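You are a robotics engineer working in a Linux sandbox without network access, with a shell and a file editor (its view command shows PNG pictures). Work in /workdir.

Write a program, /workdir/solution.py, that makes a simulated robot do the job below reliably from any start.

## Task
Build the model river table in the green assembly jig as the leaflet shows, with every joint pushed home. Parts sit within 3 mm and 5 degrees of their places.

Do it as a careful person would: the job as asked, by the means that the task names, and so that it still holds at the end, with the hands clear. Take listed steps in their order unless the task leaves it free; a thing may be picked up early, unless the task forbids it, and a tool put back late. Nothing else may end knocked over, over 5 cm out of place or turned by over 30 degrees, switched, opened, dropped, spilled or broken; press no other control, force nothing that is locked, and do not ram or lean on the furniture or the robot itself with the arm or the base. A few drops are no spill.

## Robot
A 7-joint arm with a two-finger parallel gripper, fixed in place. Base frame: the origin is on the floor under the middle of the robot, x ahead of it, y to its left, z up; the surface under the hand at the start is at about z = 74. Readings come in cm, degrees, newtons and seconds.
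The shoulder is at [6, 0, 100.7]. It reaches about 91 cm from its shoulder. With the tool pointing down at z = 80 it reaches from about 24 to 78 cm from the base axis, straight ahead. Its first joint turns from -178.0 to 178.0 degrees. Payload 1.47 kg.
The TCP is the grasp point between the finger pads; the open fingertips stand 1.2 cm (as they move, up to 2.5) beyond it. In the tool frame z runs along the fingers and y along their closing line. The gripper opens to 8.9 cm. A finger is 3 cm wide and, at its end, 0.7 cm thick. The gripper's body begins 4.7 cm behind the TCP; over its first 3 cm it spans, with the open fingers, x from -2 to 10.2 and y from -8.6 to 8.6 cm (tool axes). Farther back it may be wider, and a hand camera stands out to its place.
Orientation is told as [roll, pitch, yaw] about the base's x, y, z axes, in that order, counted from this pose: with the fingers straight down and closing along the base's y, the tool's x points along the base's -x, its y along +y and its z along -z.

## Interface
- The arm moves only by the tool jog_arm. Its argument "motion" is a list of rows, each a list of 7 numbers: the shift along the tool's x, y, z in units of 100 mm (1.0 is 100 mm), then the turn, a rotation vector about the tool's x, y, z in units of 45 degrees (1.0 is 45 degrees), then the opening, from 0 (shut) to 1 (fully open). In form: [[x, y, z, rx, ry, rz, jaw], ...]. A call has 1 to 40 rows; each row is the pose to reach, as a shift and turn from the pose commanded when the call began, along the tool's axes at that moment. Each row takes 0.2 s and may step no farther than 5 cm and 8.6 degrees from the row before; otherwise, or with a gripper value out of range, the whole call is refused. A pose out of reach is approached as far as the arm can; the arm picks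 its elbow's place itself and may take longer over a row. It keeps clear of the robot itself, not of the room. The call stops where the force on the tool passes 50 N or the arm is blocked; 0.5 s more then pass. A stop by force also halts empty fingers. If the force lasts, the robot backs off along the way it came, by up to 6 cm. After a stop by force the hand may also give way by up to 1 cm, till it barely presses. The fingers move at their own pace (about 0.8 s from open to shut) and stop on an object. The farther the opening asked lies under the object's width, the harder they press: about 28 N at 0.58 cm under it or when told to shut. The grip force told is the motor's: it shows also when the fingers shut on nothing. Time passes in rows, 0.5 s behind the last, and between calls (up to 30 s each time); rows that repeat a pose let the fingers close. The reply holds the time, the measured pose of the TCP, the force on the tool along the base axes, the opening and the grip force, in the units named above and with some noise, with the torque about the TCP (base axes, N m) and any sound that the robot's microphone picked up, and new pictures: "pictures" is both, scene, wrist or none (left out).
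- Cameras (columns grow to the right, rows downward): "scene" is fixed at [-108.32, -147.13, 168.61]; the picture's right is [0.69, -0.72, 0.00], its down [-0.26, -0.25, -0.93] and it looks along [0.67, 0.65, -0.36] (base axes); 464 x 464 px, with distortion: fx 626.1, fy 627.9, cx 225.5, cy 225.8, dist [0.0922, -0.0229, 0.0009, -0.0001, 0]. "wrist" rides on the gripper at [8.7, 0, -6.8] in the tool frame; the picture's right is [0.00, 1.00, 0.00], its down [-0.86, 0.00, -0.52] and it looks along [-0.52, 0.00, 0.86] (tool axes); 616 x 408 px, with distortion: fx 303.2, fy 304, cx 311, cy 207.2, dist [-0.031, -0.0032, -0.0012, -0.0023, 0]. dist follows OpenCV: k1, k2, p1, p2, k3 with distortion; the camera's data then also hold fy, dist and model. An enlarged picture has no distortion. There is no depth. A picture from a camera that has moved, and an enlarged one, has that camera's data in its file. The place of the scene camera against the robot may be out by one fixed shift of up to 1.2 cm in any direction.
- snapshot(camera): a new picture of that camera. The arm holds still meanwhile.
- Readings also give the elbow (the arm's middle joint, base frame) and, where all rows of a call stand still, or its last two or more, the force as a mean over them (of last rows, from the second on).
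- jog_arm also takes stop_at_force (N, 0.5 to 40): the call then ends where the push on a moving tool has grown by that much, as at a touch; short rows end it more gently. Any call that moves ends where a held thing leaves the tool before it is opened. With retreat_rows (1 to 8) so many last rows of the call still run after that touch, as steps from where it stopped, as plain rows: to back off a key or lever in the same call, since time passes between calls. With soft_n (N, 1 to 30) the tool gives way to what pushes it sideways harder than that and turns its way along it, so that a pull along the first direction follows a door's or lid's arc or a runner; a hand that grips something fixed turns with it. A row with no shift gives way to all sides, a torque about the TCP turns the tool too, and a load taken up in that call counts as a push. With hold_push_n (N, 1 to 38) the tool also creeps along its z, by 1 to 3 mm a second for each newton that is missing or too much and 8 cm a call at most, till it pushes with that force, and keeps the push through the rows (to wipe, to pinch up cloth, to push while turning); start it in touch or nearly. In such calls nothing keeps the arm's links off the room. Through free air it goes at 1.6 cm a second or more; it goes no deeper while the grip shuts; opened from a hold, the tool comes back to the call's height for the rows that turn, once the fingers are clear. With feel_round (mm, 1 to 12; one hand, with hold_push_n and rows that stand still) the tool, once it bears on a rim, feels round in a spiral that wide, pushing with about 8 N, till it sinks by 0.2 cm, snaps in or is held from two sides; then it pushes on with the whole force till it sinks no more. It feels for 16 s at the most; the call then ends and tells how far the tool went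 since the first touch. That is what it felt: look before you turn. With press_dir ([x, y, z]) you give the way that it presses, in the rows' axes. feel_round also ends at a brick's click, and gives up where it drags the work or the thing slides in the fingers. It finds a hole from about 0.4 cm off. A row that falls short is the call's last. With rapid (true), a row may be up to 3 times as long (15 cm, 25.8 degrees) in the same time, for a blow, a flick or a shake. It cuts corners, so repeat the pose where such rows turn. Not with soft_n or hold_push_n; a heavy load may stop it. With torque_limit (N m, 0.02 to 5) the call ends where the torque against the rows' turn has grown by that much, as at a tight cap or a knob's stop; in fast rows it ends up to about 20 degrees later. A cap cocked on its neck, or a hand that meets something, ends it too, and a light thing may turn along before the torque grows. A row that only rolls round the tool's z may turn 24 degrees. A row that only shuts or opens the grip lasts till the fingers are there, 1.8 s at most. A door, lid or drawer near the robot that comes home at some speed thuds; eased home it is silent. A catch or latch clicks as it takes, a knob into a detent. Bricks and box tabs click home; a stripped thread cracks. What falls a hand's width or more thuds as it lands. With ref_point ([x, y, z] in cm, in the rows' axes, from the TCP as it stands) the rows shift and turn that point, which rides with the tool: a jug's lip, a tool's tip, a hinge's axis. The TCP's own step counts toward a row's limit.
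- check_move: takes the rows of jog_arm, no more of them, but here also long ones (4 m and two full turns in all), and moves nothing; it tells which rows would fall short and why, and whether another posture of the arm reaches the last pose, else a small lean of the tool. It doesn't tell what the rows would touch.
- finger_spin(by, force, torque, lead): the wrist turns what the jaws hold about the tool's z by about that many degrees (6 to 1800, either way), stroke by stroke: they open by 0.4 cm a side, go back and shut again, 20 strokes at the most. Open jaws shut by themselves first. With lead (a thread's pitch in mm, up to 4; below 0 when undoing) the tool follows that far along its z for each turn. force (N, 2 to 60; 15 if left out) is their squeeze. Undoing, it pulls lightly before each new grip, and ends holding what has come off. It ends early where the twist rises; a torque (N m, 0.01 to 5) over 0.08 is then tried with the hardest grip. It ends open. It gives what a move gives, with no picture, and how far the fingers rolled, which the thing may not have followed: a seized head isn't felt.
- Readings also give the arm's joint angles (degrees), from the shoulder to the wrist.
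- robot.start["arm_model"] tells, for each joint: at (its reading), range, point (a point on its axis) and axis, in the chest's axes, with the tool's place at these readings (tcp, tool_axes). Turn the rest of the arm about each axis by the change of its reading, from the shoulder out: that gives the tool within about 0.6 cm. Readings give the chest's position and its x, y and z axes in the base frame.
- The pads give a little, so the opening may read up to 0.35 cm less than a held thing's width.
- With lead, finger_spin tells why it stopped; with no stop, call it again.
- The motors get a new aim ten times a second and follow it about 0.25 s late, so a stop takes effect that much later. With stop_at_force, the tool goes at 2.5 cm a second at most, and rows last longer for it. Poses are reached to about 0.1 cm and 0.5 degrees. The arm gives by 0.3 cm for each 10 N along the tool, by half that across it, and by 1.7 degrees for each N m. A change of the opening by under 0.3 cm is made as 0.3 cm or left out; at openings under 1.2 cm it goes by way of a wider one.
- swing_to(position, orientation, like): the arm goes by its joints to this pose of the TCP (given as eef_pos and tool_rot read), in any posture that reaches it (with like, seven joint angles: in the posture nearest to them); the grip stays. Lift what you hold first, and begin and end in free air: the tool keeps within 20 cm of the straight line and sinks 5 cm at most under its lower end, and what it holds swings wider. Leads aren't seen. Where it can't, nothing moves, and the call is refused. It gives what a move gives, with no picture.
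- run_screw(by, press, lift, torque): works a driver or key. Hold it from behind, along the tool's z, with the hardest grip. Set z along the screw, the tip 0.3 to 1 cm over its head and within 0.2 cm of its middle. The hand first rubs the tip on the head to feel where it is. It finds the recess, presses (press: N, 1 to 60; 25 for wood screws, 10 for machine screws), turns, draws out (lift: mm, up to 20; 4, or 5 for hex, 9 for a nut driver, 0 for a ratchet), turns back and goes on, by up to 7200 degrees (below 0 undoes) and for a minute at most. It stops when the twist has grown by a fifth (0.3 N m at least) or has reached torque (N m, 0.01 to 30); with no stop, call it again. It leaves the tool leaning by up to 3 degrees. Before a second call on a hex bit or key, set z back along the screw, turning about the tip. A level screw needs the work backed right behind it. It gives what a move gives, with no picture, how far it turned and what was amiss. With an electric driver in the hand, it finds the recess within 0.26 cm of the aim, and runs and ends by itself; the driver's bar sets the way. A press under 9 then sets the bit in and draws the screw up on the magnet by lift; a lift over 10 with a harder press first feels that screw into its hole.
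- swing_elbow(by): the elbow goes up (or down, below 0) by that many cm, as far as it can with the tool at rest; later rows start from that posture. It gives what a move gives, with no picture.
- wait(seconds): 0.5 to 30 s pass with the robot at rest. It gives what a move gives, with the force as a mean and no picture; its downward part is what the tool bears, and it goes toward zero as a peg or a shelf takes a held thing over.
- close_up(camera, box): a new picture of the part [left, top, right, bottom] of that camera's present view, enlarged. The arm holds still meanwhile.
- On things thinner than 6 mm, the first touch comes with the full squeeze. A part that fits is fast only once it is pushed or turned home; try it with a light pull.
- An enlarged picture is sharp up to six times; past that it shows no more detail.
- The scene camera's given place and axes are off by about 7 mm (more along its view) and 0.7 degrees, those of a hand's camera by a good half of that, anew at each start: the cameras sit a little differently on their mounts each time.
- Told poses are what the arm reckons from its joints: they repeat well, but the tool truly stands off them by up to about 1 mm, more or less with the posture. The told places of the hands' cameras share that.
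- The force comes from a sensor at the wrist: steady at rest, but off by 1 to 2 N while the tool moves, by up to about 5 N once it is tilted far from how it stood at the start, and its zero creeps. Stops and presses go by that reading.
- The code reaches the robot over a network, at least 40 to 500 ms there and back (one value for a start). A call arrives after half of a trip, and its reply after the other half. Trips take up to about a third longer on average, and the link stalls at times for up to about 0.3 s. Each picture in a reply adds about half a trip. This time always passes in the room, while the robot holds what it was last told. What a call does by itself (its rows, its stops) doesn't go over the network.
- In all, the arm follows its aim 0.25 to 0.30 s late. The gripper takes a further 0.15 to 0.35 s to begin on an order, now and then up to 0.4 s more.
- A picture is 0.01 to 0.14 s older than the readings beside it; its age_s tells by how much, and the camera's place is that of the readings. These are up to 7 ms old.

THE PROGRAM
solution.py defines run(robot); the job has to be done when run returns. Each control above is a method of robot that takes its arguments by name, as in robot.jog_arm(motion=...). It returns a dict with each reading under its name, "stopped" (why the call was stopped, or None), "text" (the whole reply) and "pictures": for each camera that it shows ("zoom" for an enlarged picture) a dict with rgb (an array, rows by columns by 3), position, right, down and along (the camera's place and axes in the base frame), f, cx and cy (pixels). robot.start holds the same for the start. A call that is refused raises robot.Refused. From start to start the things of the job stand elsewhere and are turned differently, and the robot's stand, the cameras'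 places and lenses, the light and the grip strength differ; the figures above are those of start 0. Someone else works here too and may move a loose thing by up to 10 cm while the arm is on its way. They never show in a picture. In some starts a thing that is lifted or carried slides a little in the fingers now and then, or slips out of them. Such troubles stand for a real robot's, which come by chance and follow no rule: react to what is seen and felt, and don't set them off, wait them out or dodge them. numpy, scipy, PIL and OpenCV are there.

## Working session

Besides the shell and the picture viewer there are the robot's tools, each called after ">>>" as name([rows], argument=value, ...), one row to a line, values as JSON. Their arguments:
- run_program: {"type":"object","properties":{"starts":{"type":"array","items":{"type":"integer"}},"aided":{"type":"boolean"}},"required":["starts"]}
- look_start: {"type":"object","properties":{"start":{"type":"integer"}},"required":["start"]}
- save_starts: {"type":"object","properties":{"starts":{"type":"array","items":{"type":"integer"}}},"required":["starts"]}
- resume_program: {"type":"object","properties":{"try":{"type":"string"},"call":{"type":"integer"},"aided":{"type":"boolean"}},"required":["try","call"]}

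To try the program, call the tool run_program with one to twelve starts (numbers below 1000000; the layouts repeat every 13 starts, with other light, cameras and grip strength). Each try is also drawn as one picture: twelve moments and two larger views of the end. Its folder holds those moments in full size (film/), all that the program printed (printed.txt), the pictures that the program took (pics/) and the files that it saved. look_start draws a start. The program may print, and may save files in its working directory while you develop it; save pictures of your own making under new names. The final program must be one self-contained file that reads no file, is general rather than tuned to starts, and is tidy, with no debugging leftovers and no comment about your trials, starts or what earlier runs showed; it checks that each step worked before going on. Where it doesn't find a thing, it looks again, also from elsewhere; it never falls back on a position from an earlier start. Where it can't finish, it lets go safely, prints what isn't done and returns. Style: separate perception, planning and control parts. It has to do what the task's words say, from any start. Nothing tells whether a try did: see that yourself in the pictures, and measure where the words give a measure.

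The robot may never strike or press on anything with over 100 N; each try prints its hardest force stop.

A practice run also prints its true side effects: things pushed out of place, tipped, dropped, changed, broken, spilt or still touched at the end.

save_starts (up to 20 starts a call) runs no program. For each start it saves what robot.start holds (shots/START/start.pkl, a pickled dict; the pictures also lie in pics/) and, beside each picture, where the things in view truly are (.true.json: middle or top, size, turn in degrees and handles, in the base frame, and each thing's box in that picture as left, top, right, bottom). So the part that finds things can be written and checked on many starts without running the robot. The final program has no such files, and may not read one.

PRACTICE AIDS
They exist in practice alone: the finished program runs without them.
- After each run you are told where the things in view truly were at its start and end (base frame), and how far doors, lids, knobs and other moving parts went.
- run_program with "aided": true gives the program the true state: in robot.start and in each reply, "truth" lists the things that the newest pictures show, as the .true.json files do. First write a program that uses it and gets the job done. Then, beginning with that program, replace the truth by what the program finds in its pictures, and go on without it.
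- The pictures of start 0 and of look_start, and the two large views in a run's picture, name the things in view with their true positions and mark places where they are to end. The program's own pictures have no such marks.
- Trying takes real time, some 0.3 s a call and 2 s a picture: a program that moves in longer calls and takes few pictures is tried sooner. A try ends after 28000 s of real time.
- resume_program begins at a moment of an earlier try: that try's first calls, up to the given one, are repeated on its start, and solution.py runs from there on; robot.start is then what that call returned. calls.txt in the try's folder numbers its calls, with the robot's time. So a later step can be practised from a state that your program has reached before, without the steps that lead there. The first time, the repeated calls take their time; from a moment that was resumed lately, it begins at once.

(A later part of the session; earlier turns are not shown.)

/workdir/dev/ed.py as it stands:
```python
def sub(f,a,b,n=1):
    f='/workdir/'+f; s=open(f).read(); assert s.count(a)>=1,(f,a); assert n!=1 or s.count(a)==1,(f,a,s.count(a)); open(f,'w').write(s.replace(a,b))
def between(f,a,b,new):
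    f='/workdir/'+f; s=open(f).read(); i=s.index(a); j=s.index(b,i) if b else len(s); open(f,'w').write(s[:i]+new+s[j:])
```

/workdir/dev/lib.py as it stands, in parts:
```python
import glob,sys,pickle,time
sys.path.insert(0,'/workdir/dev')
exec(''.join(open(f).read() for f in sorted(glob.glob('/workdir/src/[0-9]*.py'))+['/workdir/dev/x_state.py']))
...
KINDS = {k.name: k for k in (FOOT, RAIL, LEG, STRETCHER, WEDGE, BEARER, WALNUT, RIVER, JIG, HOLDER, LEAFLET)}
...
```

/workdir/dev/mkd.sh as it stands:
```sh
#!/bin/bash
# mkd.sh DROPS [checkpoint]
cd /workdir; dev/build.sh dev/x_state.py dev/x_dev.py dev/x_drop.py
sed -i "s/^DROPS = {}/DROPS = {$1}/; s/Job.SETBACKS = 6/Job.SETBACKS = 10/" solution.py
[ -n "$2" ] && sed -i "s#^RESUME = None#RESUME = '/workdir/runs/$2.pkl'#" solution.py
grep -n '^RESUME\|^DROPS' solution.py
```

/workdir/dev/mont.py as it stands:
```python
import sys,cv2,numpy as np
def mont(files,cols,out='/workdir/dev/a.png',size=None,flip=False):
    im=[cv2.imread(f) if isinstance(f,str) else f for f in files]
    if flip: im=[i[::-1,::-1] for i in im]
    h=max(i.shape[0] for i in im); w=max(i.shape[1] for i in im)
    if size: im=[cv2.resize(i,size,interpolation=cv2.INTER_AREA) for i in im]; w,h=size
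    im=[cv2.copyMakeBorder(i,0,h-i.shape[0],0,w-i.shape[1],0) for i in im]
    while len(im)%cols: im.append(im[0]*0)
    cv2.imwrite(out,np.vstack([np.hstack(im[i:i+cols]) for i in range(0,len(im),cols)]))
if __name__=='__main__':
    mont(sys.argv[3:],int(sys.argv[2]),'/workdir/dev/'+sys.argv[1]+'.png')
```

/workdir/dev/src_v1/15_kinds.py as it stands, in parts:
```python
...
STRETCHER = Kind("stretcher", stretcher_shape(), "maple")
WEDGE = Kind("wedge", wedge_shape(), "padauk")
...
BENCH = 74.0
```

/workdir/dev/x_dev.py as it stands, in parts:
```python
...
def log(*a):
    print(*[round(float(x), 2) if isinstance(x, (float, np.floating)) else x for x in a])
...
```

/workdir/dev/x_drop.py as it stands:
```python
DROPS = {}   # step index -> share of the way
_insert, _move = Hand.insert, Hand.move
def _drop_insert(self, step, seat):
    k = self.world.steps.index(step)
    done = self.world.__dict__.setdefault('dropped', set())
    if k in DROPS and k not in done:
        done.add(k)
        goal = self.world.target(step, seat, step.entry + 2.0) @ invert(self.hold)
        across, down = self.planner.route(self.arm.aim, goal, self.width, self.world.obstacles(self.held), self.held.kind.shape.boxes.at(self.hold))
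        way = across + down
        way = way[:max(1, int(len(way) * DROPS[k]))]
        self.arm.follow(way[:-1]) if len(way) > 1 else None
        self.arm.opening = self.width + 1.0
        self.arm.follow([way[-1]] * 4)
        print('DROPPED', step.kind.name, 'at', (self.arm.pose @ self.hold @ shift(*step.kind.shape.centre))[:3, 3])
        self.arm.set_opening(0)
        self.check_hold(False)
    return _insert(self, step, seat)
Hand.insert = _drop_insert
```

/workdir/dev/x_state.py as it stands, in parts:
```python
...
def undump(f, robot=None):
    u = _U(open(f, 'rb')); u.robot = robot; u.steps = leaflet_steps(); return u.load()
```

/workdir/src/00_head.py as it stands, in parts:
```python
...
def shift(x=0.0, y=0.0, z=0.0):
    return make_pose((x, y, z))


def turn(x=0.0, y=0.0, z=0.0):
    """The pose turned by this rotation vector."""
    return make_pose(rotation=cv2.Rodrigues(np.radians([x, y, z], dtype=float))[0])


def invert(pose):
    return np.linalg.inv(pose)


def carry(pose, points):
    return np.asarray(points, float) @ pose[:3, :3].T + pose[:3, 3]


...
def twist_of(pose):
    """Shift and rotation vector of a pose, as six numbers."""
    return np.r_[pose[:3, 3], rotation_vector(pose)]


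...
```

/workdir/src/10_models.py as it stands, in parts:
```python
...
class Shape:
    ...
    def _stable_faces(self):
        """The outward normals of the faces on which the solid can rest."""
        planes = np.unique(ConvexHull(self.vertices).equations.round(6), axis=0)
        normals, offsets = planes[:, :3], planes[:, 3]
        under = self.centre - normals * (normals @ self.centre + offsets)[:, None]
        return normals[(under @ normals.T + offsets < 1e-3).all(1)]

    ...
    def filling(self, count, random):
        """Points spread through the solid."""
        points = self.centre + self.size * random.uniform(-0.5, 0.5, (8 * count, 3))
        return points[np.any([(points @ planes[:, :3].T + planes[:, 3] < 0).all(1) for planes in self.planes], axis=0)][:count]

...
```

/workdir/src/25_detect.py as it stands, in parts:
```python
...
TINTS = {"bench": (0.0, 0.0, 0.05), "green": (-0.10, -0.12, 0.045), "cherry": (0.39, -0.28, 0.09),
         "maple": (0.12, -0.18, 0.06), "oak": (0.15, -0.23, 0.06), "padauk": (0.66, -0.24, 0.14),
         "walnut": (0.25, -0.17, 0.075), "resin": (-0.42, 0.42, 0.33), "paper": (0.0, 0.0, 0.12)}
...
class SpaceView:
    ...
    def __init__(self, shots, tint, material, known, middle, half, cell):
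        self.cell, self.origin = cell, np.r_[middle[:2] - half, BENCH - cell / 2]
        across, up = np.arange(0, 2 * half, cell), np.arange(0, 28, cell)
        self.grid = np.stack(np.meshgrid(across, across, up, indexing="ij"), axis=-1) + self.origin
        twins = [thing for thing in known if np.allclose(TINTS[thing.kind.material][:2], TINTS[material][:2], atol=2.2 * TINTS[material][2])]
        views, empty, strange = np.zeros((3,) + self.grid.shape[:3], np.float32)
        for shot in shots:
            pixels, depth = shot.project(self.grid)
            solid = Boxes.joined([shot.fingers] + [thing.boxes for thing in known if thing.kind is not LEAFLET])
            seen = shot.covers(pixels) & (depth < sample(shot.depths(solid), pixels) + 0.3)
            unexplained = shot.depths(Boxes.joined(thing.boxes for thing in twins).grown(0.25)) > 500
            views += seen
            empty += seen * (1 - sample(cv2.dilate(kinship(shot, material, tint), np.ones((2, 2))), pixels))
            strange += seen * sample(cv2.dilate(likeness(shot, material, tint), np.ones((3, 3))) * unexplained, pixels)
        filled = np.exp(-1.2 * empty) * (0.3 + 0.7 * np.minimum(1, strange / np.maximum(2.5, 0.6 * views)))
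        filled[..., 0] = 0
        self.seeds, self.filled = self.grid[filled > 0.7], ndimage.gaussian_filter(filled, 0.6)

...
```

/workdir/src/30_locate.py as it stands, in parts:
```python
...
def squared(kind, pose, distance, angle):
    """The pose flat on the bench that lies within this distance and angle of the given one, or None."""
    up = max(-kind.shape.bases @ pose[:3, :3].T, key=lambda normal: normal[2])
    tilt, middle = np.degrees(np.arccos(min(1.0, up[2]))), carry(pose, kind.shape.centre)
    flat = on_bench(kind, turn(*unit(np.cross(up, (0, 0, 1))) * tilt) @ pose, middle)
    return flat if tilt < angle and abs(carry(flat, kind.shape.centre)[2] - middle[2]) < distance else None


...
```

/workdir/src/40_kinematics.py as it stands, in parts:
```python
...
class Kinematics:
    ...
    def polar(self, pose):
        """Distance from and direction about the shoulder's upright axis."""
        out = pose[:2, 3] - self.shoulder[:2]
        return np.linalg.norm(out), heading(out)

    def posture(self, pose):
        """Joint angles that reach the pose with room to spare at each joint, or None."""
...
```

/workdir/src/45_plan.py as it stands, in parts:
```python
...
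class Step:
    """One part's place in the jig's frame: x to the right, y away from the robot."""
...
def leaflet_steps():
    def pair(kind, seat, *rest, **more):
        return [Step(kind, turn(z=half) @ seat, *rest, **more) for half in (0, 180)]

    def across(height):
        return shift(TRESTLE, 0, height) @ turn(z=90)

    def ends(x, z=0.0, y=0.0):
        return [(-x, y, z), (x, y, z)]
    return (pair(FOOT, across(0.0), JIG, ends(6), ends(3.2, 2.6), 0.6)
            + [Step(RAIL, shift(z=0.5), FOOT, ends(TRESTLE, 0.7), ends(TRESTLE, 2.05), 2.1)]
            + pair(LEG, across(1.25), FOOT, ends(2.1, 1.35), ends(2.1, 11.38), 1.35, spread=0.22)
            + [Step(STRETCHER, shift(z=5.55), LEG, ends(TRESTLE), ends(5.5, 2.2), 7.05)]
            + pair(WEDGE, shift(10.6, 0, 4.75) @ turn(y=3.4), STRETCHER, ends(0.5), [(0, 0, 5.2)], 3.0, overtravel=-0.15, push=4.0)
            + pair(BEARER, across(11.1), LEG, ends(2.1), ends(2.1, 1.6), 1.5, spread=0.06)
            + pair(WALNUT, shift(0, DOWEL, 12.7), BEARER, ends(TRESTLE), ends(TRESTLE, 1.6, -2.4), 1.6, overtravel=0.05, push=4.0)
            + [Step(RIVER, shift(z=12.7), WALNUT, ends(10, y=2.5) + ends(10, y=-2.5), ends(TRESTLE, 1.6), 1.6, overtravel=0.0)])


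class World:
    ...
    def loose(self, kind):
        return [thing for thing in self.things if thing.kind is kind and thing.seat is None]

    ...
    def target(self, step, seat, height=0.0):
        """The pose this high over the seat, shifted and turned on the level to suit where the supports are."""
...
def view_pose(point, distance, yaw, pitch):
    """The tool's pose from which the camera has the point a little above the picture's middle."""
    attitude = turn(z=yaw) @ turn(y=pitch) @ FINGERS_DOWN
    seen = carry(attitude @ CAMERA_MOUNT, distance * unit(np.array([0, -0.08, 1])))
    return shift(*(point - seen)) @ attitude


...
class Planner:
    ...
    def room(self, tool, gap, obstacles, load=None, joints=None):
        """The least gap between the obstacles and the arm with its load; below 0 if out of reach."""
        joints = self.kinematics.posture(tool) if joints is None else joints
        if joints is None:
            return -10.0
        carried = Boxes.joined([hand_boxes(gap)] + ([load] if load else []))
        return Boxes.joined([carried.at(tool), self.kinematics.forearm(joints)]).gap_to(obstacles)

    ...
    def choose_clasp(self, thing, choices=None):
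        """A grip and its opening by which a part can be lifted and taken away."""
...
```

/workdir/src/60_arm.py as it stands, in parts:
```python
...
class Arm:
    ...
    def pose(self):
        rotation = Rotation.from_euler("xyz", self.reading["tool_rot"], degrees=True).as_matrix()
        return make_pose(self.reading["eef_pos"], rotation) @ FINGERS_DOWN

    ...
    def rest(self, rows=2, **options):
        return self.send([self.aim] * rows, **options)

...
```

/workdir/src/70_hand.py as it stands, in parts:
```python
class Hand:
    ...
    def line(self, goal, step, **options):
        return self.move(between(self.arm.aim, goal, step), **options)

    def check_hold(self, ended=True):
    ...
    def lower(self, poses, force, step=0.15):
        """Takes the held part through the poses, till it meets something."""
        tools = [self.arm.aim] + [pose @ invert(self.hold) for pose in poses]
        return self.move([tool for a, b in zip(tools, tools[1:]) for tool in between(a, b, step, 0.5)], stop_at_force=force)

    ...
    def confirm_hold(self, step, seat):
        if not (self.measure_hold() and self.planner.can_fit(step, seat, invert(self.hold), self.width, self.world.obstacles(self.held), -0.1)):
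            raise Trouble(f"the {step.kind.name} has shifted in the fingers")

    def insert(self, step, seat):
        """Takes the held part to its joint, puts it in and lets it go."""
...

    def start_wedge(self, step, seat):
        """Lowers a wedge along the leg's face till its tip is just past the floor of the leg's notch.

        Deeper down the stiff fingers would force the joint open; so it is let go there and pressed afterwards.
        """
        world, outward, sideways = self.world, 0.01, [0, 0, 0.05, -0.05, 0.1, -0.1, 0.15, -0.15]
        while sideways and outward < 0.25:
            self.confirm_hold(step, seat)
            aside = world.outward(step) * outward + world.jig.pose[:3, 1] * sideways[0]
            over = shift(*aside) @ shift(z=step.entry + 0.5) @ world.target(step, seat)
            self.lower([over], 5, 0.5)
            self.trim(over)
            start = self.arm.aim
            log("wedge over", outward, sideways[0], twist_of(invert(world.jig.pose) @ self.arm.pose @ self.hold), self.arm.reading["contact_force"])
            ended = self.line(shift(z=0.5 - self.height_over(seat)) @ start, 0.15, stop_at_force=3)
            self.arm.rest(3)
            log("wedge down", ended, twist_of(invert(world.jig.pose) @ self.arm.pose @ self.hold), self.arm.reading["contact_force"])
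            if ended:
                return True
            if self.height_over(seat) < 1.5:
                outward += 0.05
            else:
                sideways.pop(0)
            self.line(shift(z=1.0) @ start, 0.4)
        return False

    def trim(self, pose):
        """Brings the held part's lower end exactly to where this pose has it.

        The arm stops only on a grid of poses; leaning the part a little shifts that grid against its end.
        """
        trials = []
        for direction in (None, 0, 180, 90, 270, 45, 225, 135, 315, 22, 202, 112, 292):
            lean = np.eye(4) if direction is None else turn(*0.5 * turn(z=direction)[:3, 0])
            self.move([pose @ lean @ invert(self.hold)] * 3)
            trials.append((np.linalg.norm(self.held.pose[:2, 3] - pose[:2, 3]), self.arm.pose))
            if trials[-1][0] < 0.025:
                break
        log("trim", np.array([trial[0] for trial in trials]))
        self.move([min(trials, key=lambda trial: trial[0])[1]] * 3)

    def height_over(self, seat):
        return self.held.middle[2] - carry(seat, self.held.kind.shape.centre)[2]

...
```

```bash
cd /workdir && cat > /tmp/e2.py <<'EOF'
import sys; sys.path.insert(0,'/workdir/dev')
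from ed import *
sub('src/10_models.py','''        normals, offsets = planes[:, :3], planes[:, 3]
        under = self.centre - normals * (normals @ self.centre + offsets)[:, None]
''','''        normals, offsets, middle = planes[:, :3], planes[:, 3], self.filling(1000, np.random.default_rng(0)).mean(0)
        under = middle - normals * (normals @ middle + offsets)[:, None]
''')
sub('src/25_detect.py','''atol=2.2 * TINTS[material][2])]''','''atol=min(0.3, 2.2 * TINTS[material][2]))]''')
between('src/70_hand.py','    def start_wedge(self','    def trim(self','''    def start_wedge(self, step, seat):
        """Lowers a wedge till its tip is just past the floor of the leg's notch; it is let go there and pressed afterwards.

        The tip feels its way outward over that floor, so that it passes close to the leg's face. Farther
        out or deeper down, the stiff fingers would force the joint open and the wedge would drop too far.
        """
        world, outward, sideways = self.world, -0.08, [0, 0, 0.05, -0.05, 0, 0.1, -0.1, 0.15, -0.15]
        while sideways and outward < 0.25:
            self.confirm_hold(step, seat)
            aside = world.outward(step) * outward + world.jig.pose[:3, 1] * sideways[0]
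            over = shift(*aside) @ shift(z=step.entry + 0.5) @ world.target(step, seat)
            self.lower([over], 5, 0.5)
            self.trim(over)
            start = self.arm.aim
            log("wedge over", outward, sideways[0], twist_of(invert(world.jig.pose) @ self.arm.pose @ self.hold), self.arm.reading["contact_force"])
            ended = self.line(shift(z=0.5 - self.height_over(seat)) @ start, 0.15, stop_at_force=3)
            self.arm.rest(3)
            log("wedge down", ended, twist_of(invert(world.jig.pose) @ self.arm.pose @ self.hold), self.arm.reading["contact_force"])
            if ended:
                return True
            on_stretcher = self.height_over(seat) > 1.5
            outward += 0.035 * (outward < 0 or not on_stretcher)
            sideways = sideways[int(on_stretcher):]
            self.line(shift(z=1.0) @ start, 0.4)
        return False

''')
sub('src/45_plan.py','''ends(5.5, 2.2), 7.05)]''','''ends(5.5, 2.2), 7.05, spread=0.07)]''')
sub('src/45_plan.py','''Step(STRETCHER, shift(z=5.55)''','''Step(STRETCHER, shift(-0.01, 0, 5.55)''')
sub('src/45_plan.py','''overtravel=-0.15, push=4.0)''','''overtravel=-0.2, push=4.0)''')
EOF
python3 /tmp/e2.py; cd dev; python3 - <<'EOF'
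from lib import *
for k in KINDS.values(): print(k.name, len(k.shape.bases), np.round(k.shape.bases,2).tolist() if len(k.shape.bases)<12 else '')
from t29 import why
j=undump('/workdir/runs/027_start7/c1004.pkl'); t=j.world.loose(WEDGE)[0]; print(t.pose, t.middle)
print(j.planner.choose_clasp(t))
t.pose=squared(t.kind,t.pose,0.45,7.7); print(t.pose,t.middle); t0=time.time(); c=j.planner.choose_clasp(t); print(c,time.time()-t0)
EOF
```

```text
foot 6 [[-1.0, 0.0, 0.0], [0.0, -1.0, -0.0], [-0.0, -0.0, -1.0], [-0.0, -0.0, 1.0], [-0.0, 1.0, -0.0], [1.0, 0.0, 0.0]]
foot rail 6 [[-1.0, -0.0, -0.0], [0.0, -1.0, 0.0], [0.0, -0.0, -1.0], [0.0, 0.0, 1.0], [0.0, 1.0, 0.0], [1.0, 0.0, 0.0]]
leg 8 [[-0.98, 0.0, -0.2], [-0.63, -0.0, 0.78], [-0.0, -1.0, 0.0], [0.0, 0.0, -1.0], [0.0, 0.0, 1.0], [0.0, 1.0, 0.0], [0.63, -0.0, 0.78], [0.98, 0.0, -0.2]]
stretcher 6 [[-1.0, 0.0, -0.0], [0.0, -1.0, 0.0], [-0.0, -0.0, -1.0], [0.0, -0.0, 1.0], [-0.0, 1.0, -0.0], [1.0, -0.0, -0.0]]
wedge 6 [[-1.0, 0.0, -0.07], [-0.0, -1.0, 0.0], [-0.0, -0.0, -1.0], [0.0, 0.0, 1.0], [-0.0, 1.0, -0.0], [1.0, 0.0, -0.07]]
bearer 8 [[-1.0, 0.0, 0.0], [0.0, -1.0, -0.0], [-0.0, -0.86, 0.5], [-0.0, -0.0, -1.0], [-0.0, 0.0, 1.0], [-0.0, 0.86, 0.5], [-0.0, 1.0, -0.0], [1.0, 0.0, 0.0]]
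walnut half 6 [[-1.0, -0.0, -0.0], [0.0, 0.0, -1.0], [-0.0, -0.0, 1.0], [-0.0, 1.0, -0.0], [0.02, -1.0, 0.0], [1.0, 0.0, 0.0]]
river 6 [[-1.0, -0.0, -0.0], [-0.02, -1.0, 0.0], [0.0, 0.0, -1.0], [0.0, 0.0, 1.0], [0.02, 1.0, 0.0], [1.0, 0.0, 0.0]]
jig 6 [[-1.0, 0.0, 0.0], [0.0, -1.0, 0.0], [-0.0, -0.0, -1.0], [0.0, 0.0, 1.0], [-0.0, 1.0, -0.0], [1.0, 0.0, 0.0]]
slotted block 6 [[-1.0, 0.0, 0.0], [0.0, -1.0, 0.0], [-0.0, -0.0, -1.0], [0.0, 0.0, 1.0], [0.0, 1.0, 0.0], [1.0, 0.0, 0.0]]
leaflet 4 [[-1.0, 0.0, -0.0], [0.0, -0.89, 0.45], [-0.0, 0.89, -0.45], [1.0, 0.0, -0.0]]
[[  0.835   0.058  -0.547  51.833]
 [ -0.544  -0.057  -0.837 -27.37 ]
 [ -0.079   0.997  -0.016  74.245]
 [  0.      0.      0.      1.   ]] [ 50.411 -29.546  74.204]
None
[[  0.838   0.     -0.546  51.832]
 [ -0.546  -0.     -0.838 -27.369]
 [ -0.      1.     -0.     74.35 ]
 [  0.      0.      0.      1.   ]] [ 50.411 -29.546  74.35 ]
(Grip(cost=np.float64(7.2), tool=array([[ 0.   ,  1.   ,  0.   , -0.   ],
       [ 0.743, -0.   , -0.669,  2.689],
       [-0.669,  0.   , -0.743,  3.783],
       [ 0.   ,  0.   ,  0.   ,  1.   ]]), width=1.351, settling=array([[1., 0., 0., 0.],
       [0., 1., 0., 0.],
       [0., 0., 1., 0.],
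       [0., 0., 0., 1.]])), np.float64(3.151)) 0.5028917789459229
```

```bash
cd /workdir && grep -H "wedge over\|wedge down" runs/0[12][0-9]*/printed.txt | grep -v "02[4-7]_" | cut -c1-170 | head -50
```

```text
(no output)
```

```bash
cd /workdir && grep -H -i "wedge" runs/02[0-3]*/printed.txt | cut -c1-200 | head -50; grep -H -B1 -A2 "^stopped" runs/02[4-5]*/printed.txt | cut -c1-200 | head -40
```

```text
runs/020_start5/printed.txt:[k1] sight wedge [0.17 0.02 0.   0.06 0.13 0.56] 0.96 0.85
runs/020_start5/printed.txt:at grip wedge 1.6 2.3 True [ 0.03  0.03 -0.07  0.12 -0.15 -0.05] 0.65 0.51 [-0.03  0.05  0.02  0.98 -0.08 -0.76]
runs/020_start5/printed.txt:[k4] sight wedge [0.13 0.01 0.   0.02 0.21 0.61] 0.97 0.83
runs/020_start5/printed.txt:at grip wedge 3.0 2.3 True [-0.02  0.03 -0.02  0.14 -0.33  0.19] 0.89 0.68 [ 0.    0.   -0.02  0.25  0.12  0.29]
runs/021_start5/printed.txt:==== step 6 wedge t 614.2
runs/021_start5/printed.txt:[k1] sight wedge [0.17 0.05 0.   0.05 0.11 0.63] 0.97 0.86
runs/021_start5/printed.txt:at grip wedge 1.6 2.3 True [ 0.01 -0.   -0.03  0.11  0.06  0.02] 0.6 0.39 [-0.02  0.02  0.02  0.9  -0.13 -0.71]
runs/021_start5/printed.txt:[k6] inspect wedge [-0.1   0.1  -0.43  0.47 -0.91 -1.95] 0.72 0.37 22.4 0.04
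runs/021_start5/printed.txt:WEDGE [10.67  0.1   4.37] 0.69 [(81.8, 3), (77.4, 0)]
runs/021_start5/printed.txt:==== step 7 wedge t 692.3
runs/021_start5/printed.txt:[k7] sight wedge [ 0.15  0.    0.   -0.02  0.15  0.51] 0.98 0.93
runs/021_start5/printed.txt:at grip wedge 3.0 2.3 True [ 0.04  0.05 -0.06  0.07 -0.17  0.11] 0.89 0.69 [-0.   -0.   -0.04  0.25  0.02  0.39]
runs/021_start5/printed.txt:[k12] inspect wedge [ 0.04  0.08 -0.26  0.66 -0.61 -0.08] 0.59 0.41 22.4 0.04
runs/021_start5/printed.txt:WEDGE [10.64  0.08  4.41] 0.57 [(81.9, 3), (82.0, 4)]
runs/021_start5/printed.txt:WEDGE [-10.73   0.08   4.5 ] 0.82 [(81.9, 3), (82.0, 4)]
runs/021_start5/printed.txt:WEDGE [10.67  0.1   4.38] 0.84 [(81.9, 3), (82.0, 2)]
runs/021_start5/printed.txt:WEDGE [-10.7    0.06   4.5 ] 0.76 [(81.9, 3), (82.0, 2)]
runs/021_start5/printed.txt:WEDGE [10.66  0.08  4.39] 0.83 [(81.9, 3), (82.0, 2)]
runs/021_start5/printed.txt:WEDGE [-10.72   0.06   4.48] 0.63 [(81.9, 3), (82.0, 2)]
runs/021_start5/printed.txt:WEDGE [10.64  0.05  4.37] 0.77 [(81.9, 5), (82.1, 4)]
runs/021_start5/printed.txt:WEDGE [-10.72   0.06   4.45] 0.65 [(81.9, 5), (82.1, 4)]
runs/021_start5/printed.txt:WEDGE [10.67  0.1   4.36] 0.72 [(81.8, 3), (82.0, 2)]
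runs/021_start5/printed.txt:WEDGE [-10.73   0.1    4.45] 0.61 [(81.8, 3), (82.0, 2)]
runs/021_start5/printed.txt:WEDGE [10.67  0.09  4.39] 0.79 [(81.8, 3), (82.0, 2)]
runs/021_start5/printed.txt:WEDGE [-10.73   0.09   4.43] 0.59 [(81.8, 3), (82.0, 2)]
runs/024_start1/printed.txt-hover (0, 0) [ 0.04 -0.02  0.02 -0.12 -0.18  0.01]
runs/024_start1/printed.txt:stopped: stopped in row 9: the force on the tool changed by as much as was asked; the commanded pose now lies on the row's line, as far along as the tool got 0.87 0.12 [-0.
runs/024_start1/printed.txt-down 0.67 [ 0.04 -0.03  0.87 -0.02 -0.18 -0.09] [-0.7, 0.3, -0.1]
runs/024_start1/printed.txt-[k4] hold [ 0.    0.   -0.   -0.01 -0.03 -0.01] 0.91 0.87
--
runs/024_start1/printed.txt-hover (0, 0) [-0.01 -0.01  0.04 -0.11 -0.17 -0.  ]
runs/024_start1/printed.txt:stopped: stopped in row 9: the force on the tool changed by as much as was asked; the commanded pose now lies on the row's line, as far along as the tool got 0.88 0.2 [-0.6
runs/024_start1/printed.txt-down 0.68 [-0.01 -0.04  0.88 -0.11 -0.17 -0.  ] [-0.6, 0.0, -0.3]
runs/024_start1/printed.txt-[k6] hold [-0.01  0.    0.   -0.01  0.   -0.04] 0.93 0.9
--
runs/024_start1/printed.txt-hover (0.1, 0) [ 0.02 -0.03  0.04 -0.09 -0.13  0.02]
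runs/024_start1/printed.txt:stopped: stopped in row 9: the force on the tool changed by as much as was asked; the commanded pose now lies on the row's line, as far along as the tool got 0.87 0.15 [-1.
runs/024_start1/printed.txt-down 0.68 [ 0.04 -0.04  0.88 -0.09 -0.13 -0.08] [-1.1, 0.5, -0.4]
runs/024_start1/printed.txt-[k8] hold [ 0.   -0.01  0.    0.   -0.01 -0.03] 0.9 0.88
--
runs/024_start1/printed.txt-hover (-0.1, 0) [ 0.02 -0.01  0.   -0.1  -0.12  0.05]
runs/024_start1/printed.txt:stopped: stopped in row 10: the force on the tool changed by as much as was asked; the commanded pose now lies on the row's line, as far along as the tool got 0.84 0.06 [-1
runs/024_start1/printed.txt-down 0.64 [ 0.04 -0.01  0.84  0.01 -0.02 -0.05] [-1.2, 0.4, 0.0]
runs/024_start1/printed.txt-[k10] hold [-0.    0.    0.   -0.01 -0.01 -0.02] 0.92 0.88
--
runs/024_start1/printed.txt-hover (0, 0.1) [ 0.01 -0.01 -0.06 -0.09 -0.12  0.05]
runs/024_start1/printed.txt:stopped: stopped in row 9: the force on the tool changed by as much as was asked; the commanded pose now lies on the row's line, as far along as the tool got 0.91 0.06 [-1.
runs/024_start1/printed.txt-down 0.71 [-0.    0.02  0.91  0.01 -0.02  0.05] [-1.2, 0.3, 0.1]
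runs/024_start1/printed.txt-[k12] hold [-0.    0.    0.    0.01  0.02 -0.04] 0.91 0.87
--
runs/024_start1/printed.txt-hover (0, -0.1) [ 0.    0.04 -0.03 -0.1  -0.09  0.06]
runs/024_start1/printed.txt:stopped: stopped in row 13: the force on the tool changed by as much as was asked; the commanded pose now lies on the row's line, as far along as the tool got 0.22 0.11 [-0
runs/024_start1/printed.txt-down 0.02 [-0.02  0.02  0.22 -0.1   0.01  0.06] [-0.4, 0.0, -0.1]
runs/024_start1/printed.txt-[k14] inspect foot [ 0.05 -0.06  0.    0.08 -0.    0.15] 0.9 0.81 247.8 0.01
--
runs/024_start1/printed.txt-hover (0, 0) [ 0.02  0.01 -0.02 -0.02  0.1   0.04]
runs/024_start1/printed.txt:stopped: stopped in row 13: the force on the tool changed by as much as was asked; the commanded pose now lies on the row's line, as far along as the tool got 0.2 0.05 [-0.
runs/024_start1/printed.txt-down -0.01 [-0.04 -0.01  0.19 -0.02 -0.    0.04] [-0.3, 0.4, 0.1]
runs/024_start1/printed.txt-[k18] inspect foot [-0.02  0.05  0.   -0.07 -0.02  0.05] 0.9 0.74 253.4 0.01
--
runs/024_start2/printed.txt-hover (0, 0) [-0.04 -0.03  0.01 -0.02  0.07 -0.26]
runs/024_start2/printed.txt:stopped: stopped in row 13: the force on the tool changed by as much as was asked; the commanded pose now lies on the row's line, as far along as the tool got 0.21 0.27 [0.
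runs/024_start2/printed.txt-down 0.01 [-0.   -0.02  0.21 -0.02  0.07 -0.26] [0.0, -0.3, 0.1]
runs/024_start2/printed.txt-[k4] inspect foot [-0.01 -0.02 -0.    0.04  0.14  0.29] 0.85 0.76 242.2 0.01
--
```

```bash
cd /workdir && cat > /tmp/e3.py <<'EOF'
import sys; sys.path.insert(0,'/workdir/dev')
from ed import *
sub('src/70_hand.py','''            self.arm.rest(3)
            log("wedge down"''','''            self.check_hold(ended=False)
            log("wedge down"''')
sub('src/70_hand.py','''            if ended:
                return True
            on_stretcher''','''            if ended and self.height_over(seat) < 0.7:
                return True
            on_stretcher''')
EOF
python3 /tmp/e3.py; dev/mkd.sh "8: 0.6, 11: 0.6" 027_start7/c0859; sed -n 858,861p runs/027_start7/calls.txt | cut -c1-150
```

```text
2362 solution.py
2332:RESUME = '/workdir/runs/027_start7/c0859.pkl'
2344:DROPS = {8: 0.6, 11: 0.6}   # step index -> share of the way
858 1222.4 s jog_arm
859 1223.6 s jog_arm
860 1227.0 s jog_arm
861 1230.2 s jog_arm
```

>>> resume_program(try="027_start7", call=859)

```text
start 7: the program ran to its end; ended at 3759 s after 1274 calls; force stops 0; side effects: none; picture: runs/028_start7/film.png
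truly, at the start (base frame, cm): table foot middle [47.2, -27.0, 75.3], turned -14.0 degrees; table leg middle [59.9, -28.5, 80.5], turned -90.0 degrees; tusk wedge middle [59.9, -38.8, 77.4], turned -90.0 degrees; top bearer middle [47.3, -53.8, 75.6], turned 86.0 degrees; walnut top half middle [46.9, 13.1, 74.8], turned 176.0 degrees; table foot middle [43.7, -38.8, 75.3], turned 94.0 degrees; table leg middle [59.9, -33.5, 80.5], turned -90.0 degrees; tusk wedge middle [59.9, -43.2, 77.4], turned -90.0 degrees; top bearer middle [42.2, -45.9, 75.6], turned -80.0 degrees; walnut top half middle [49.0, 33.6, 74.8], turned 5.0 degrees; foot rail middle [39.7, -9.0, 75.0], turned -89.0 degrees; slotted stretcher middle [30.3, -16.6, 75.1], turned 95.0 degrees; resin river middle [45.7, 23.1, 74.8], turned -6.0 degrees; slotted block middle [59.9, -36.0, 75.0], turned -90.0 degrees
truly, at the end (base frame, cm): table foot middle [50.8, 2.8, 76.2], turned 90.0 degrees; table leg middle [38.0, -28.4, 74.6], turned 140.0 degrees; tusk wedge middle [55.0, -25.6, 74.3], turned 152.0 degrees; top bearer middle [47.3, -53.8, 75.6], turned 86.0 degrees; walnut top half middle [46.9, 13.1, 74.8], turned 176.0 degrees; table foot middle [50.8, -16.3, 76.2], turned -90.0 degrees; table leg middle [50.8, -16.4, 81.9], turned -90.0 degrees; tusk wedge middle [50.8, -17.6, 80.1], turned 90.0 degrees; top bearer middle [42.2, -45.9, 75.6], turned -80.0 degrees; walnut top half middle [49.0, 33.6, 74.8], turned 5.0 degrees; foot rail middle [50.8, -6.8, 76.4], turned -90.0 degrees; slotted stretcher middle [30.3, -16.6, 75.1], turned 95.0 degrees; resin river middle [45.7, 23.1, 74.8], turned -6.0 degrees
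opped on the way down.
[c1635]
loose walnut half 0.85 0.65 833.0 0.03
loose river 0.83 0.62 478.0 0.07
[k31] search leg 6 [np.float32(0.67)] [0.44 0.35 0.27 0.21 0.21 0.2  0.13 0.12]
[k32] found [ 65.74  23.77  90.77  23.28 125.43  56.82] [-0.46  0.75 -0.47] 0.1 0.03
overview 55 1.0 [ 67.85  56.    84.73 145.47  53.61  54.  ]
[k33] search leg 0 [] []
overview 40 1.0 [  71.83   44.04   77.48   96.92    6.57 -150.94]
loose walnut half 0.77 0.69 238.75 0.02
[k34] search leg 3 [np.float32(1.0)] [0.13 0.1  0.09 0.08 0.08 0.07 0.07 0.06]
stopped: None 9.3 0.1 [-0.5, 1.7, -0.3] 8.89
Setback: a move was stopped on the way down.
[c1765]
loose walnut half 0.81 0.65 832.75 0.03
loose river 0.82 0.63 477.0 0.04
[k35] search leg 6 [np.float32(0.67)] [0.4  0.25 0.22 0.22 0.17 0.15 0.14 0.12]
overview 55 1.0 [ 77.3   57.64  77.51 -12.67 -69.68  49.29]
[k36] search leg 0 [] []
overview 40 1.0 [  71.47   43.91   77.69   97.46    3.03 -150.13]
loose walnut half 0.78 0.68 242.75 0.04
[k37] search leg 3 [np.float32(1.0)] [0.13 0.08 0.08 0.07 0.06 0.06 0.06 0.06]
stopped: None 9.4 0.22 [-0.9, 2.0, -0.9] 8.89
Setback: a move was stopped on the way down.
[c1871]
loose walnut half 0.86 0.67 834.0 0.02
loose river 0.86 0.64 479.25 0.03
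[k38] search leg 6 [np.float32(0.67)] [0.44 0.26 0.22 0.21 0.19 0.14 0.12 0.11]
[k39] found [ 67.86  22.31  90.74 -27.81 -55.08 124.09] [-0.05 -0.76  0.65] 0.09 0.03
overview 55 1.0 [ 77.43  57.55  77.46 -11.26 -69.28  47.76]
[k40] search leg 0 [] []
overview 40 1.0 [  71.28   44.01   78.02   95.7     3.24 -150.09]
loose walnut half 0.78 0.63 262.25 0.03
[k41] search leg 3 [np.float32(1.0)] [0.13 0.12 0.12 0.11 0.11 0.11 0.09 0.09]
stopped: None 9.35 0.27 [-1.2, 1.5, -0.8] 8.89
Setback: a move was stopped on the way down.
[c2001]
loose walnut half 0.81 0.63 833.25 0.01
loose river 0.83 0.55 468.25 0.02
[k42] search leg 6 [np.float32(0.67)] [0.43 0.24 0.22 0.21 0.2  0.17 0.16 0.11]
[k43] found [ 65.86  23.93  90.31 -89.53 -29.68 118.94] [-0.78 -0.57  0.27] 0.13 0.05
overview 55 1.0 [ 77.36  57.44  77.52 -12.83 -68.6   48.59]
[k44] search leg 0 [] []
overview 40 1.0 [  71.31   43.98   77.96   98.      3.2  -149.27]
loose walnut half 0.83 0.73 262.5 0.04
[k45] search leg 3 [np.float32(1.0)] [0.15 0.13 0.12 0.11 0.11 0.1  0.09 0.09]
stopped: None 9.29 0.25 [-1.3, 1.8, -0.3] 8.89
Setback: a move was stopped on the way down.
[c2133]
RESULT False open ['leg', 'stretcher', 'wedge', 'wedge', 'bearer', 'bearer', 'walnut half', 'walnut half', 'river'] cpu 522
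```

```bash
cd /workdir; head -90 runs/028_start7/printed.txt | cut -c1-220; diff <(head -859 runs/027_start7/calls.txt | cut -c1-60) <(head -859 runs/028_start7/calls.txt | cut -c1-60) | head -20
```

```text
stopped: None 11.23 57.81 [-0.5, 0.8, 1.6] 0.0
Setback: a move was stopped on the way.
[c860]
loose bearer 0.71 0.66 848.8 0.02
loose slotted block 0.84 0.81 443.1 0.03
loose wedge 0.61 0.51 84.7 0.06
[k1] search wedge 6 [np.float32(0.86)] [0.75 0.75 0.73 0.73 0.71 0.52 0.5  0.36]
[k2] found [ 55.04 -25.52  74.31  26.89 112.28 112.25] [-0.  1. -0.] 0.78 0.66
[c906]
==== step 6 wedge t 1306.4
[k3] sight wedge [ 0.03 -0.02 -0.    0.06 -0.07 -0.45] 0.94 0.79
at grip wedge 0.0 2.3 True [ 0.03  0.03 -0.01 -0.    0.04 -0.1 ] 0.79 0.44 [0.02 0.05 0.   0.83 0.03 0.1 ]
shut 0.72 0.7 21.0 [-0.4, 1.0, 0.3]
[k4] hold [-0.01  0.02 -0.09 -0.04 -0.01 -0.05] 0.9 0.83
[k5] hold [ 0.01  0.    0.19 -0.01  0.02 -0.01] 0.98 0.96
trim [0.05 0.06 0.03 0.04 0.04 0.02]
wedge over -0.08 0 [ 10.6   -0.05   8.27   4.55   0.52 179.82] [-0.2, 1.1, 0.1]
wedge down True [ 10.63  -0.06   5.27   4.55   0.52 179.82] [-0.3, 1.2, 0.2]
doubt wedge [ 0.08  0.3   0.49 -0.22  0.27  0.03] 0.26 0.08 27.2 [0.03 0.03 0.08 0.96 1.09 1.4 ]
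[k6] inspect wedge [-0.06 -0.31  0.5   0.04 -0.26  0.09] 0.25 0.1 45.7 0.06
Setback: the wedge is not in its seat.
[c963]
loose slotted block 0.8 0.69 405.6 0.04
loose wedge 0.82 0.55 106.2 0.1
[k7] search wedge 6 [np.float32(0.37)] [0.44 0.43 0.4  0.35 0.33 0.33 0.32 0.29]
[k8] found [ 50.9  -18.57  81.5  100.55  74.8  -45.37] [-0.84  0.23 -0.49] 0.57 0.03
overview 55 0.4 [ 35.92  15.82  79.51  21.39 146.45 -45.29]
loose walnut half 0.86 0.76 792.5 0.23
loose walnut half 0.76 0.61 650.5 0.3
loose river 0.86 0.65 552.25 0.21
[k9] search wedge 6 [np.float32(0.43)] [0.25 0.24 0.22 0.21 0.2  0.14]
swing by [-41.71   7.48  26.8    0.3   22.64  -1.42 -24.81]
swing by [-49.76   7.93  34.9   -0.14  18.08   0.95 -19.  ]
overview 40 0.51 [  49.59  -13.17   86.61  104.53 -103.35   53.75]
loose slotted block 0.78 0.73 397.8 0.01
loose wedge 0.77 0.62 107.8 0.02
[k10] search wedge 6 [] []
stopped: None 9.41 0.11 [-0.7, 1.2, -0.3] 8.89
Setback: a move was stopped on the way down.
[c1134]
loose slotted block 0.79 0.7 406.5 0.02
loose wedge 0.85 0.69 106.2 0.04
[k11] search wedge 6 [np.float32(0.37)] [0.44 0.39 0.33 0.29 0.29 0.29 0.26 0.24]
[k12] found [ 50.81 -17.79  81.69 -40.8   42.22  83.96] [-0.8   0.02  0.6 ] 0.39 0.11
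overview 55 0.4 [ 35.99  15.82  79.57  20.1  148.02 -46.35]
loose walnut half 0.86 0.78 793.75 0.03
loose walnut half 0.77 0.63 649.75 0.04
loose river 0.86 0.64 551.0 0.03
[k13] search wedge 6 [np.float32(0.42)] [0.31 0.29 0.26 0.24 0.24 0.23 0.23 0.21]
swing by [-41.81   7.4   26.9    0.49  22.64  -1.64 -24.8 ]
swing by [-49.56   8.04  34.7   -0.34  18.18   1.15 -18.7 ]
overview 40 0.49 [ 49.5  -13.25  86.7   92.89 106.05 -32.05]
loose slotted block 0.78 0.74 395.4 0.02
loose wedge 0.81 0.61 107.4 0.04
[k14] search wedge 6 [np.float32(0.37)] [0.72 0.34 0.32 0.31 0.3  0.27 0.26 0.26]
[k15] found [ 50.88 -17.53  79.94   2.81   0.37 -85.14] [-0.03  0.03  1.  ] 0.62 0.34
[c1316]
[k16] inspect foot [ 0.07  0.01 -0.03  0.5  -0.22  0.6 ] 0.75 0.62 82.8 0.02
[k17] inspect foot [-0.02  0.07 -0.    0.47 -0.    0.33] 0.72 0.51 114.0 0.01
[k18] inspect foot rail [-0.02  0.05 -0.01  0.72  0.38 -0.26] 0.62 0.38 267.4 0.01
[k19] inspect leg [ 0.1  -0.01  0.   -0.06  0.05  0.46] 0.61 0.54 237.8 0.01
doubt leg [ 1.63  0.85  0.03  3.2  -8.29  1.87] 0.11 0.04 227.6 [0.02 0.02 0.02 0.33 0.25 0.54]
[k20] inspect leg [ 0.38 -0.06  0.85  0.24  3.12  1.04] 0.1 0.05 382.2 0.01
doubt stretcher [ -0.42  -1.01   7.25 -30.85   0.45   1.48] 0.31 0.02 432.0 [0.04 0.01 0.01 0.29 0.04 0.07]
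[k21] inspect stretcher [ 0.02 -0.02 -0.24  5.9   0.06 -0.09] 0.21 0.1 403.0 0.02
Setback: the leg is not in its seat.
[c1377]
loose walnut half 0.84 0.65 819.0 0.07
loose stretcher 0.21 0.12 525.6 0.34
loose river 0.83 0.57 479.5 0.07
[k22] search stretcher 6 [np.float32(0.74)] [0.8  0.8  0.8  0.8  0.58 0.48 0.44 0.44]
[k23] found [ 30.35 -16.51  75.02 120.64 132.58   1.34] [ 0.    0.02 -1.  ] 0.73 0.55
[k24] search leg 6 [np.float32(0.67)] [0.45 0.16 0.16 0.12 0.11 0.11 0.1  0.1 ]
[k25] found [ 68.49  22.75  90.83  47.52  -4.23 -13.66] [-0.03  0.74  0.67] 0.1 0.02
overview 55 1.0 [ 77.59  57.21  77.5  -14.79 -69.85  46.7 ]
[k26] search leg 0 [] []
overview 40 1.0 [  71.41   43.82   77.67   97.29    2.76 -150.92]
loose walnut half 0.79 0.7 243.25 0.13
[k27] search leg 3 [np.float32(1.0)] [0.08 0.08 0.07 0.07 0.07 0.06 0.06 0.06]
stopped: None 9.34 0.13 [-0.4, 1.5, -0.3] 8.89
Setback: a move was stopped on the way down.
[c1528]
loose walnut half 0.84 0.64 835.0 0.02
loose river 0.85 0.62 475.25 0.03
[k28] search leg 6 [np.float32(0.67)] [0.35 0.23 0.23 0.2  0.17 0.13 0.12 0.11]
overview 55 1.0 [ 76.77  57.48  77.44 -12.12 -65.38  50.39]
[k29] search leg 0 [] []
overview 40 1.0 [  71.27   44.13   78.01   95.29    4.83 -150.77]
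loose walnut half 0.81 0.7 243.5 0.02
[k30] search leg 3 [np.float32(1.0)] [0.1  0.09 0.09 0.07 0.07 0.06 0.06 0.05]
557,859c557,859
< 557 768.5 s jog_arm
< 558 770.0 s jog_arm
< 559 771.0 s swing_to
< 560 772.5 s jog_arm
< 561 773.7 s jog_arm
< 562 773.8 s close_up
< 563 773.9 s close_up
< 564 774.0 s close_up
< 565 775.0 s jog_arm
< 566 778.2 s jog_arm
< 567 779.4 s jog_arm
< 568 780.8 s jog_arm
< 569 781.7 s jog_arm
< 570 783.1 s jog_arm
< 571 787.1 s jog_arm
< 572 789.5 s jog_arm
< 573 790.5 s swing_to
< 574 791.3 s jog_arm
< 575 792.9 s jog_arm
```

View /workdir/runs/028_start7/film.png

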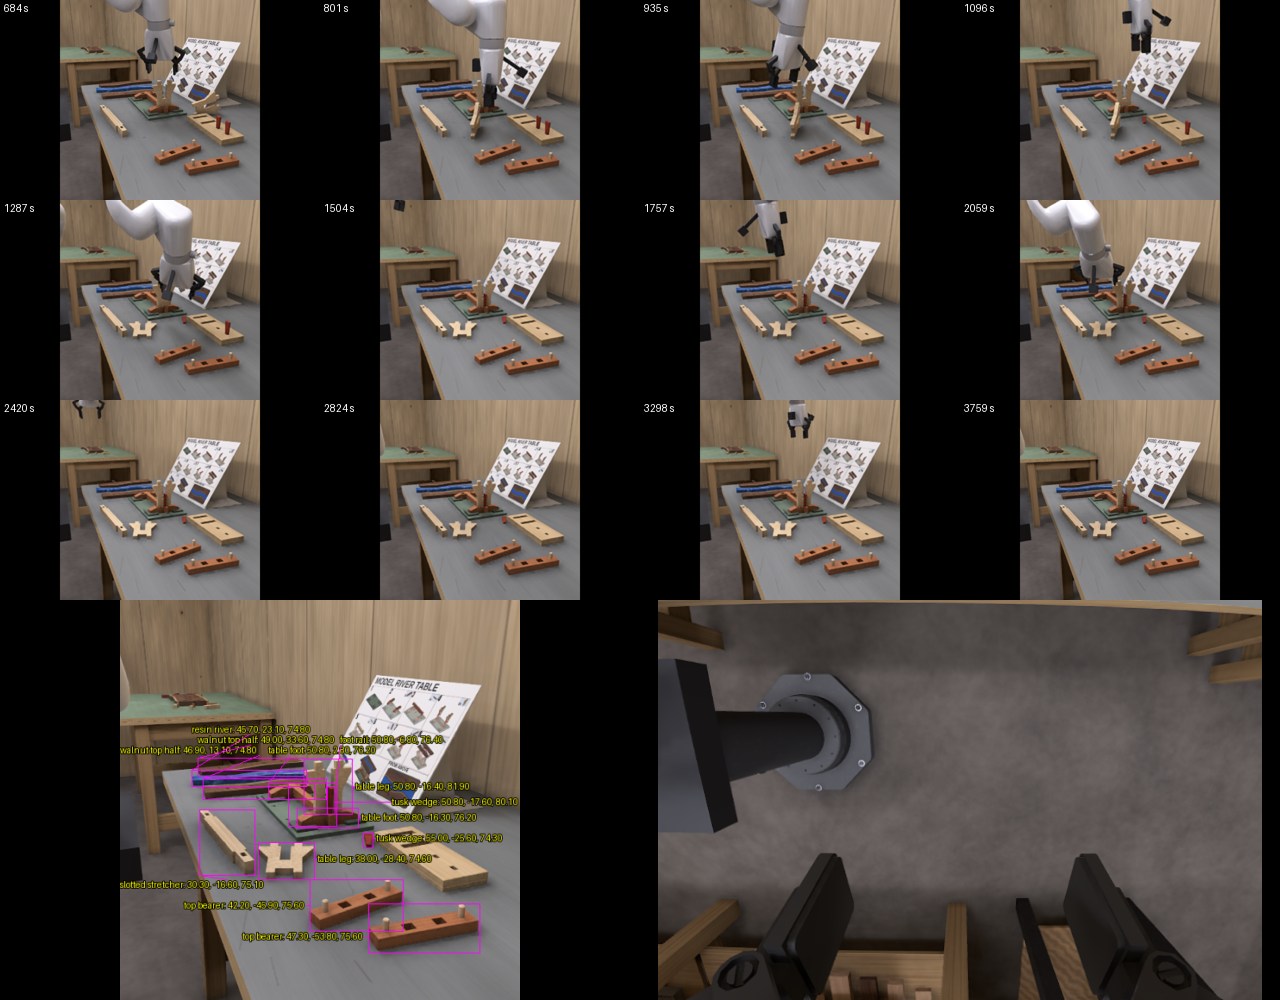

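```bash
cd /workdir/dev && python3 - <<'EOF'
from lib import *
j=undump('/workdir/runs/028_start7/c2133.pkl'); arm=j.hand.arm; print(arm.reading, arm.aim)
w=j.world; k=arm.kinematics; az=k.polar(w.jig.pose)[1]
for radius in (55,40,42,65,68):
  for off in (-81,-9,99):
    a=az+off
    point = carry(shift(*k.shoulder[:2], BENCH) @ turn(z=a), (radius, -10, 0))
    goal = view_pose(point, 51, a - 90, 15)
    print(radius,off,goal[:3,3],k.polar(goal),k.posture(goal))
print(w.room.centres,w.room.halves)
EOF
```

```text
{'time_s': 3759.3, 'eef_pos': [0.9, -58.76, 115.12], 'tool_rot': [0.2, 14.9, -179.6], 'contact_force': [-1.3, 1.8, -0.3], 'finger_gap': 8.89} [[  0.966   0.008   0.259   0.967]
 [  0.008  -1.      0.002 -58.751]
 [  0.259   0.     -0.966 115.195]
 [  0.      0.      0.      1.   ]]
55 -81 [  0.067 -55.018 115.195] (np.float64(55.36896243705276), np.float64(-96.15098233609584)) [-103.109   23.938    0.      55.245   15.022  103.937 -100.324]
55 -9 [ 56.523 -22.621 115.195] (np.float64(55.36896243705276), np.float64(-24.15098233609584)) [ -31.109   23.938    0.      55.245   15.022  103.937 -100.324]
55 99 [ 11.933  55.083 115.195] (np.float64(55.36896243705276), np.float64(83.84901766390416)) [  76.891   23.938    0.      55.245   15.022  103.937 -100.324]
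40 -81 [ -0.055 -40.018 115.195] (np.float64(40.505826758082094), np.float64(-98.5970952443503)) [-107.571   -9.198    0.      96.857   14.351   96.858 -106.866]
40 -9 [ 42.219 -18.103 115.195] (np.float64(40.50582675808209), np.float64(-26.597095244350303)) [ -35.571   -9.198    0.      96.857   14.351   96.858 -106.866]
40 99 [ 12.055  40.083 115.195] (np.float64(40.505826758082094), np.float64(81.40290475564971)) [  72.429   -9.198    0.      96.857   14.351   96.858 -106.866]
42 -81 [ -0.039 -42.018 115.195] (np.float64(42.48201974195388), np.float64(-98.17213479790078)) [-106.761   -5.487    0.      93.031   14.414   96.769 -106.047]
42 -9 [ 44.126 -18.705 115.195] (np.float64(42.48201974195388), np.float64(-26.172134797900775)) [ -34.761   -5.487    0.      93.031   14.414   96.769 -106.047]
42 99 [ 12.039  42.083 115.195] (np.float64(42.48201974195388), np.float64(81.82786520209923)) [  73.239   -5.487    0.      93.031   14.414   96.769 -106.047]
65 -81 [  0.149 -65.017 115.195] (np.float64(65.31249498645538), np.float64(-95.13987544253244)) None
65 -9 [ 66.058 -25.634 115.195] (np.float64(65.31249498645538), np.float64(-23.139875442532443)) None
65 99 [ 11.851  65.082 115.195] (np.float64(65.31249498645538), np.float64(84.86012455746757)) None
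68 -81 [  0.173 -68.017 115.195] (np.float64(68.29877013062358), np.float64(-94.89397992072037)) None
68 -9 [ 68.919 -26.538 115.195] (np.float64(68.29877013062358), np.float64(-22.89397992072036)) None
68 99 [ 11.827  68.082 115.195] (np.float64(68.29877013062358), np.float64(85.10602007927965)) None
[[  0.      0.     37.   ]
 [114.549  -6.627 149.336]] [[200.  200.   37. ]
 [200.   25.   75.5]]
```

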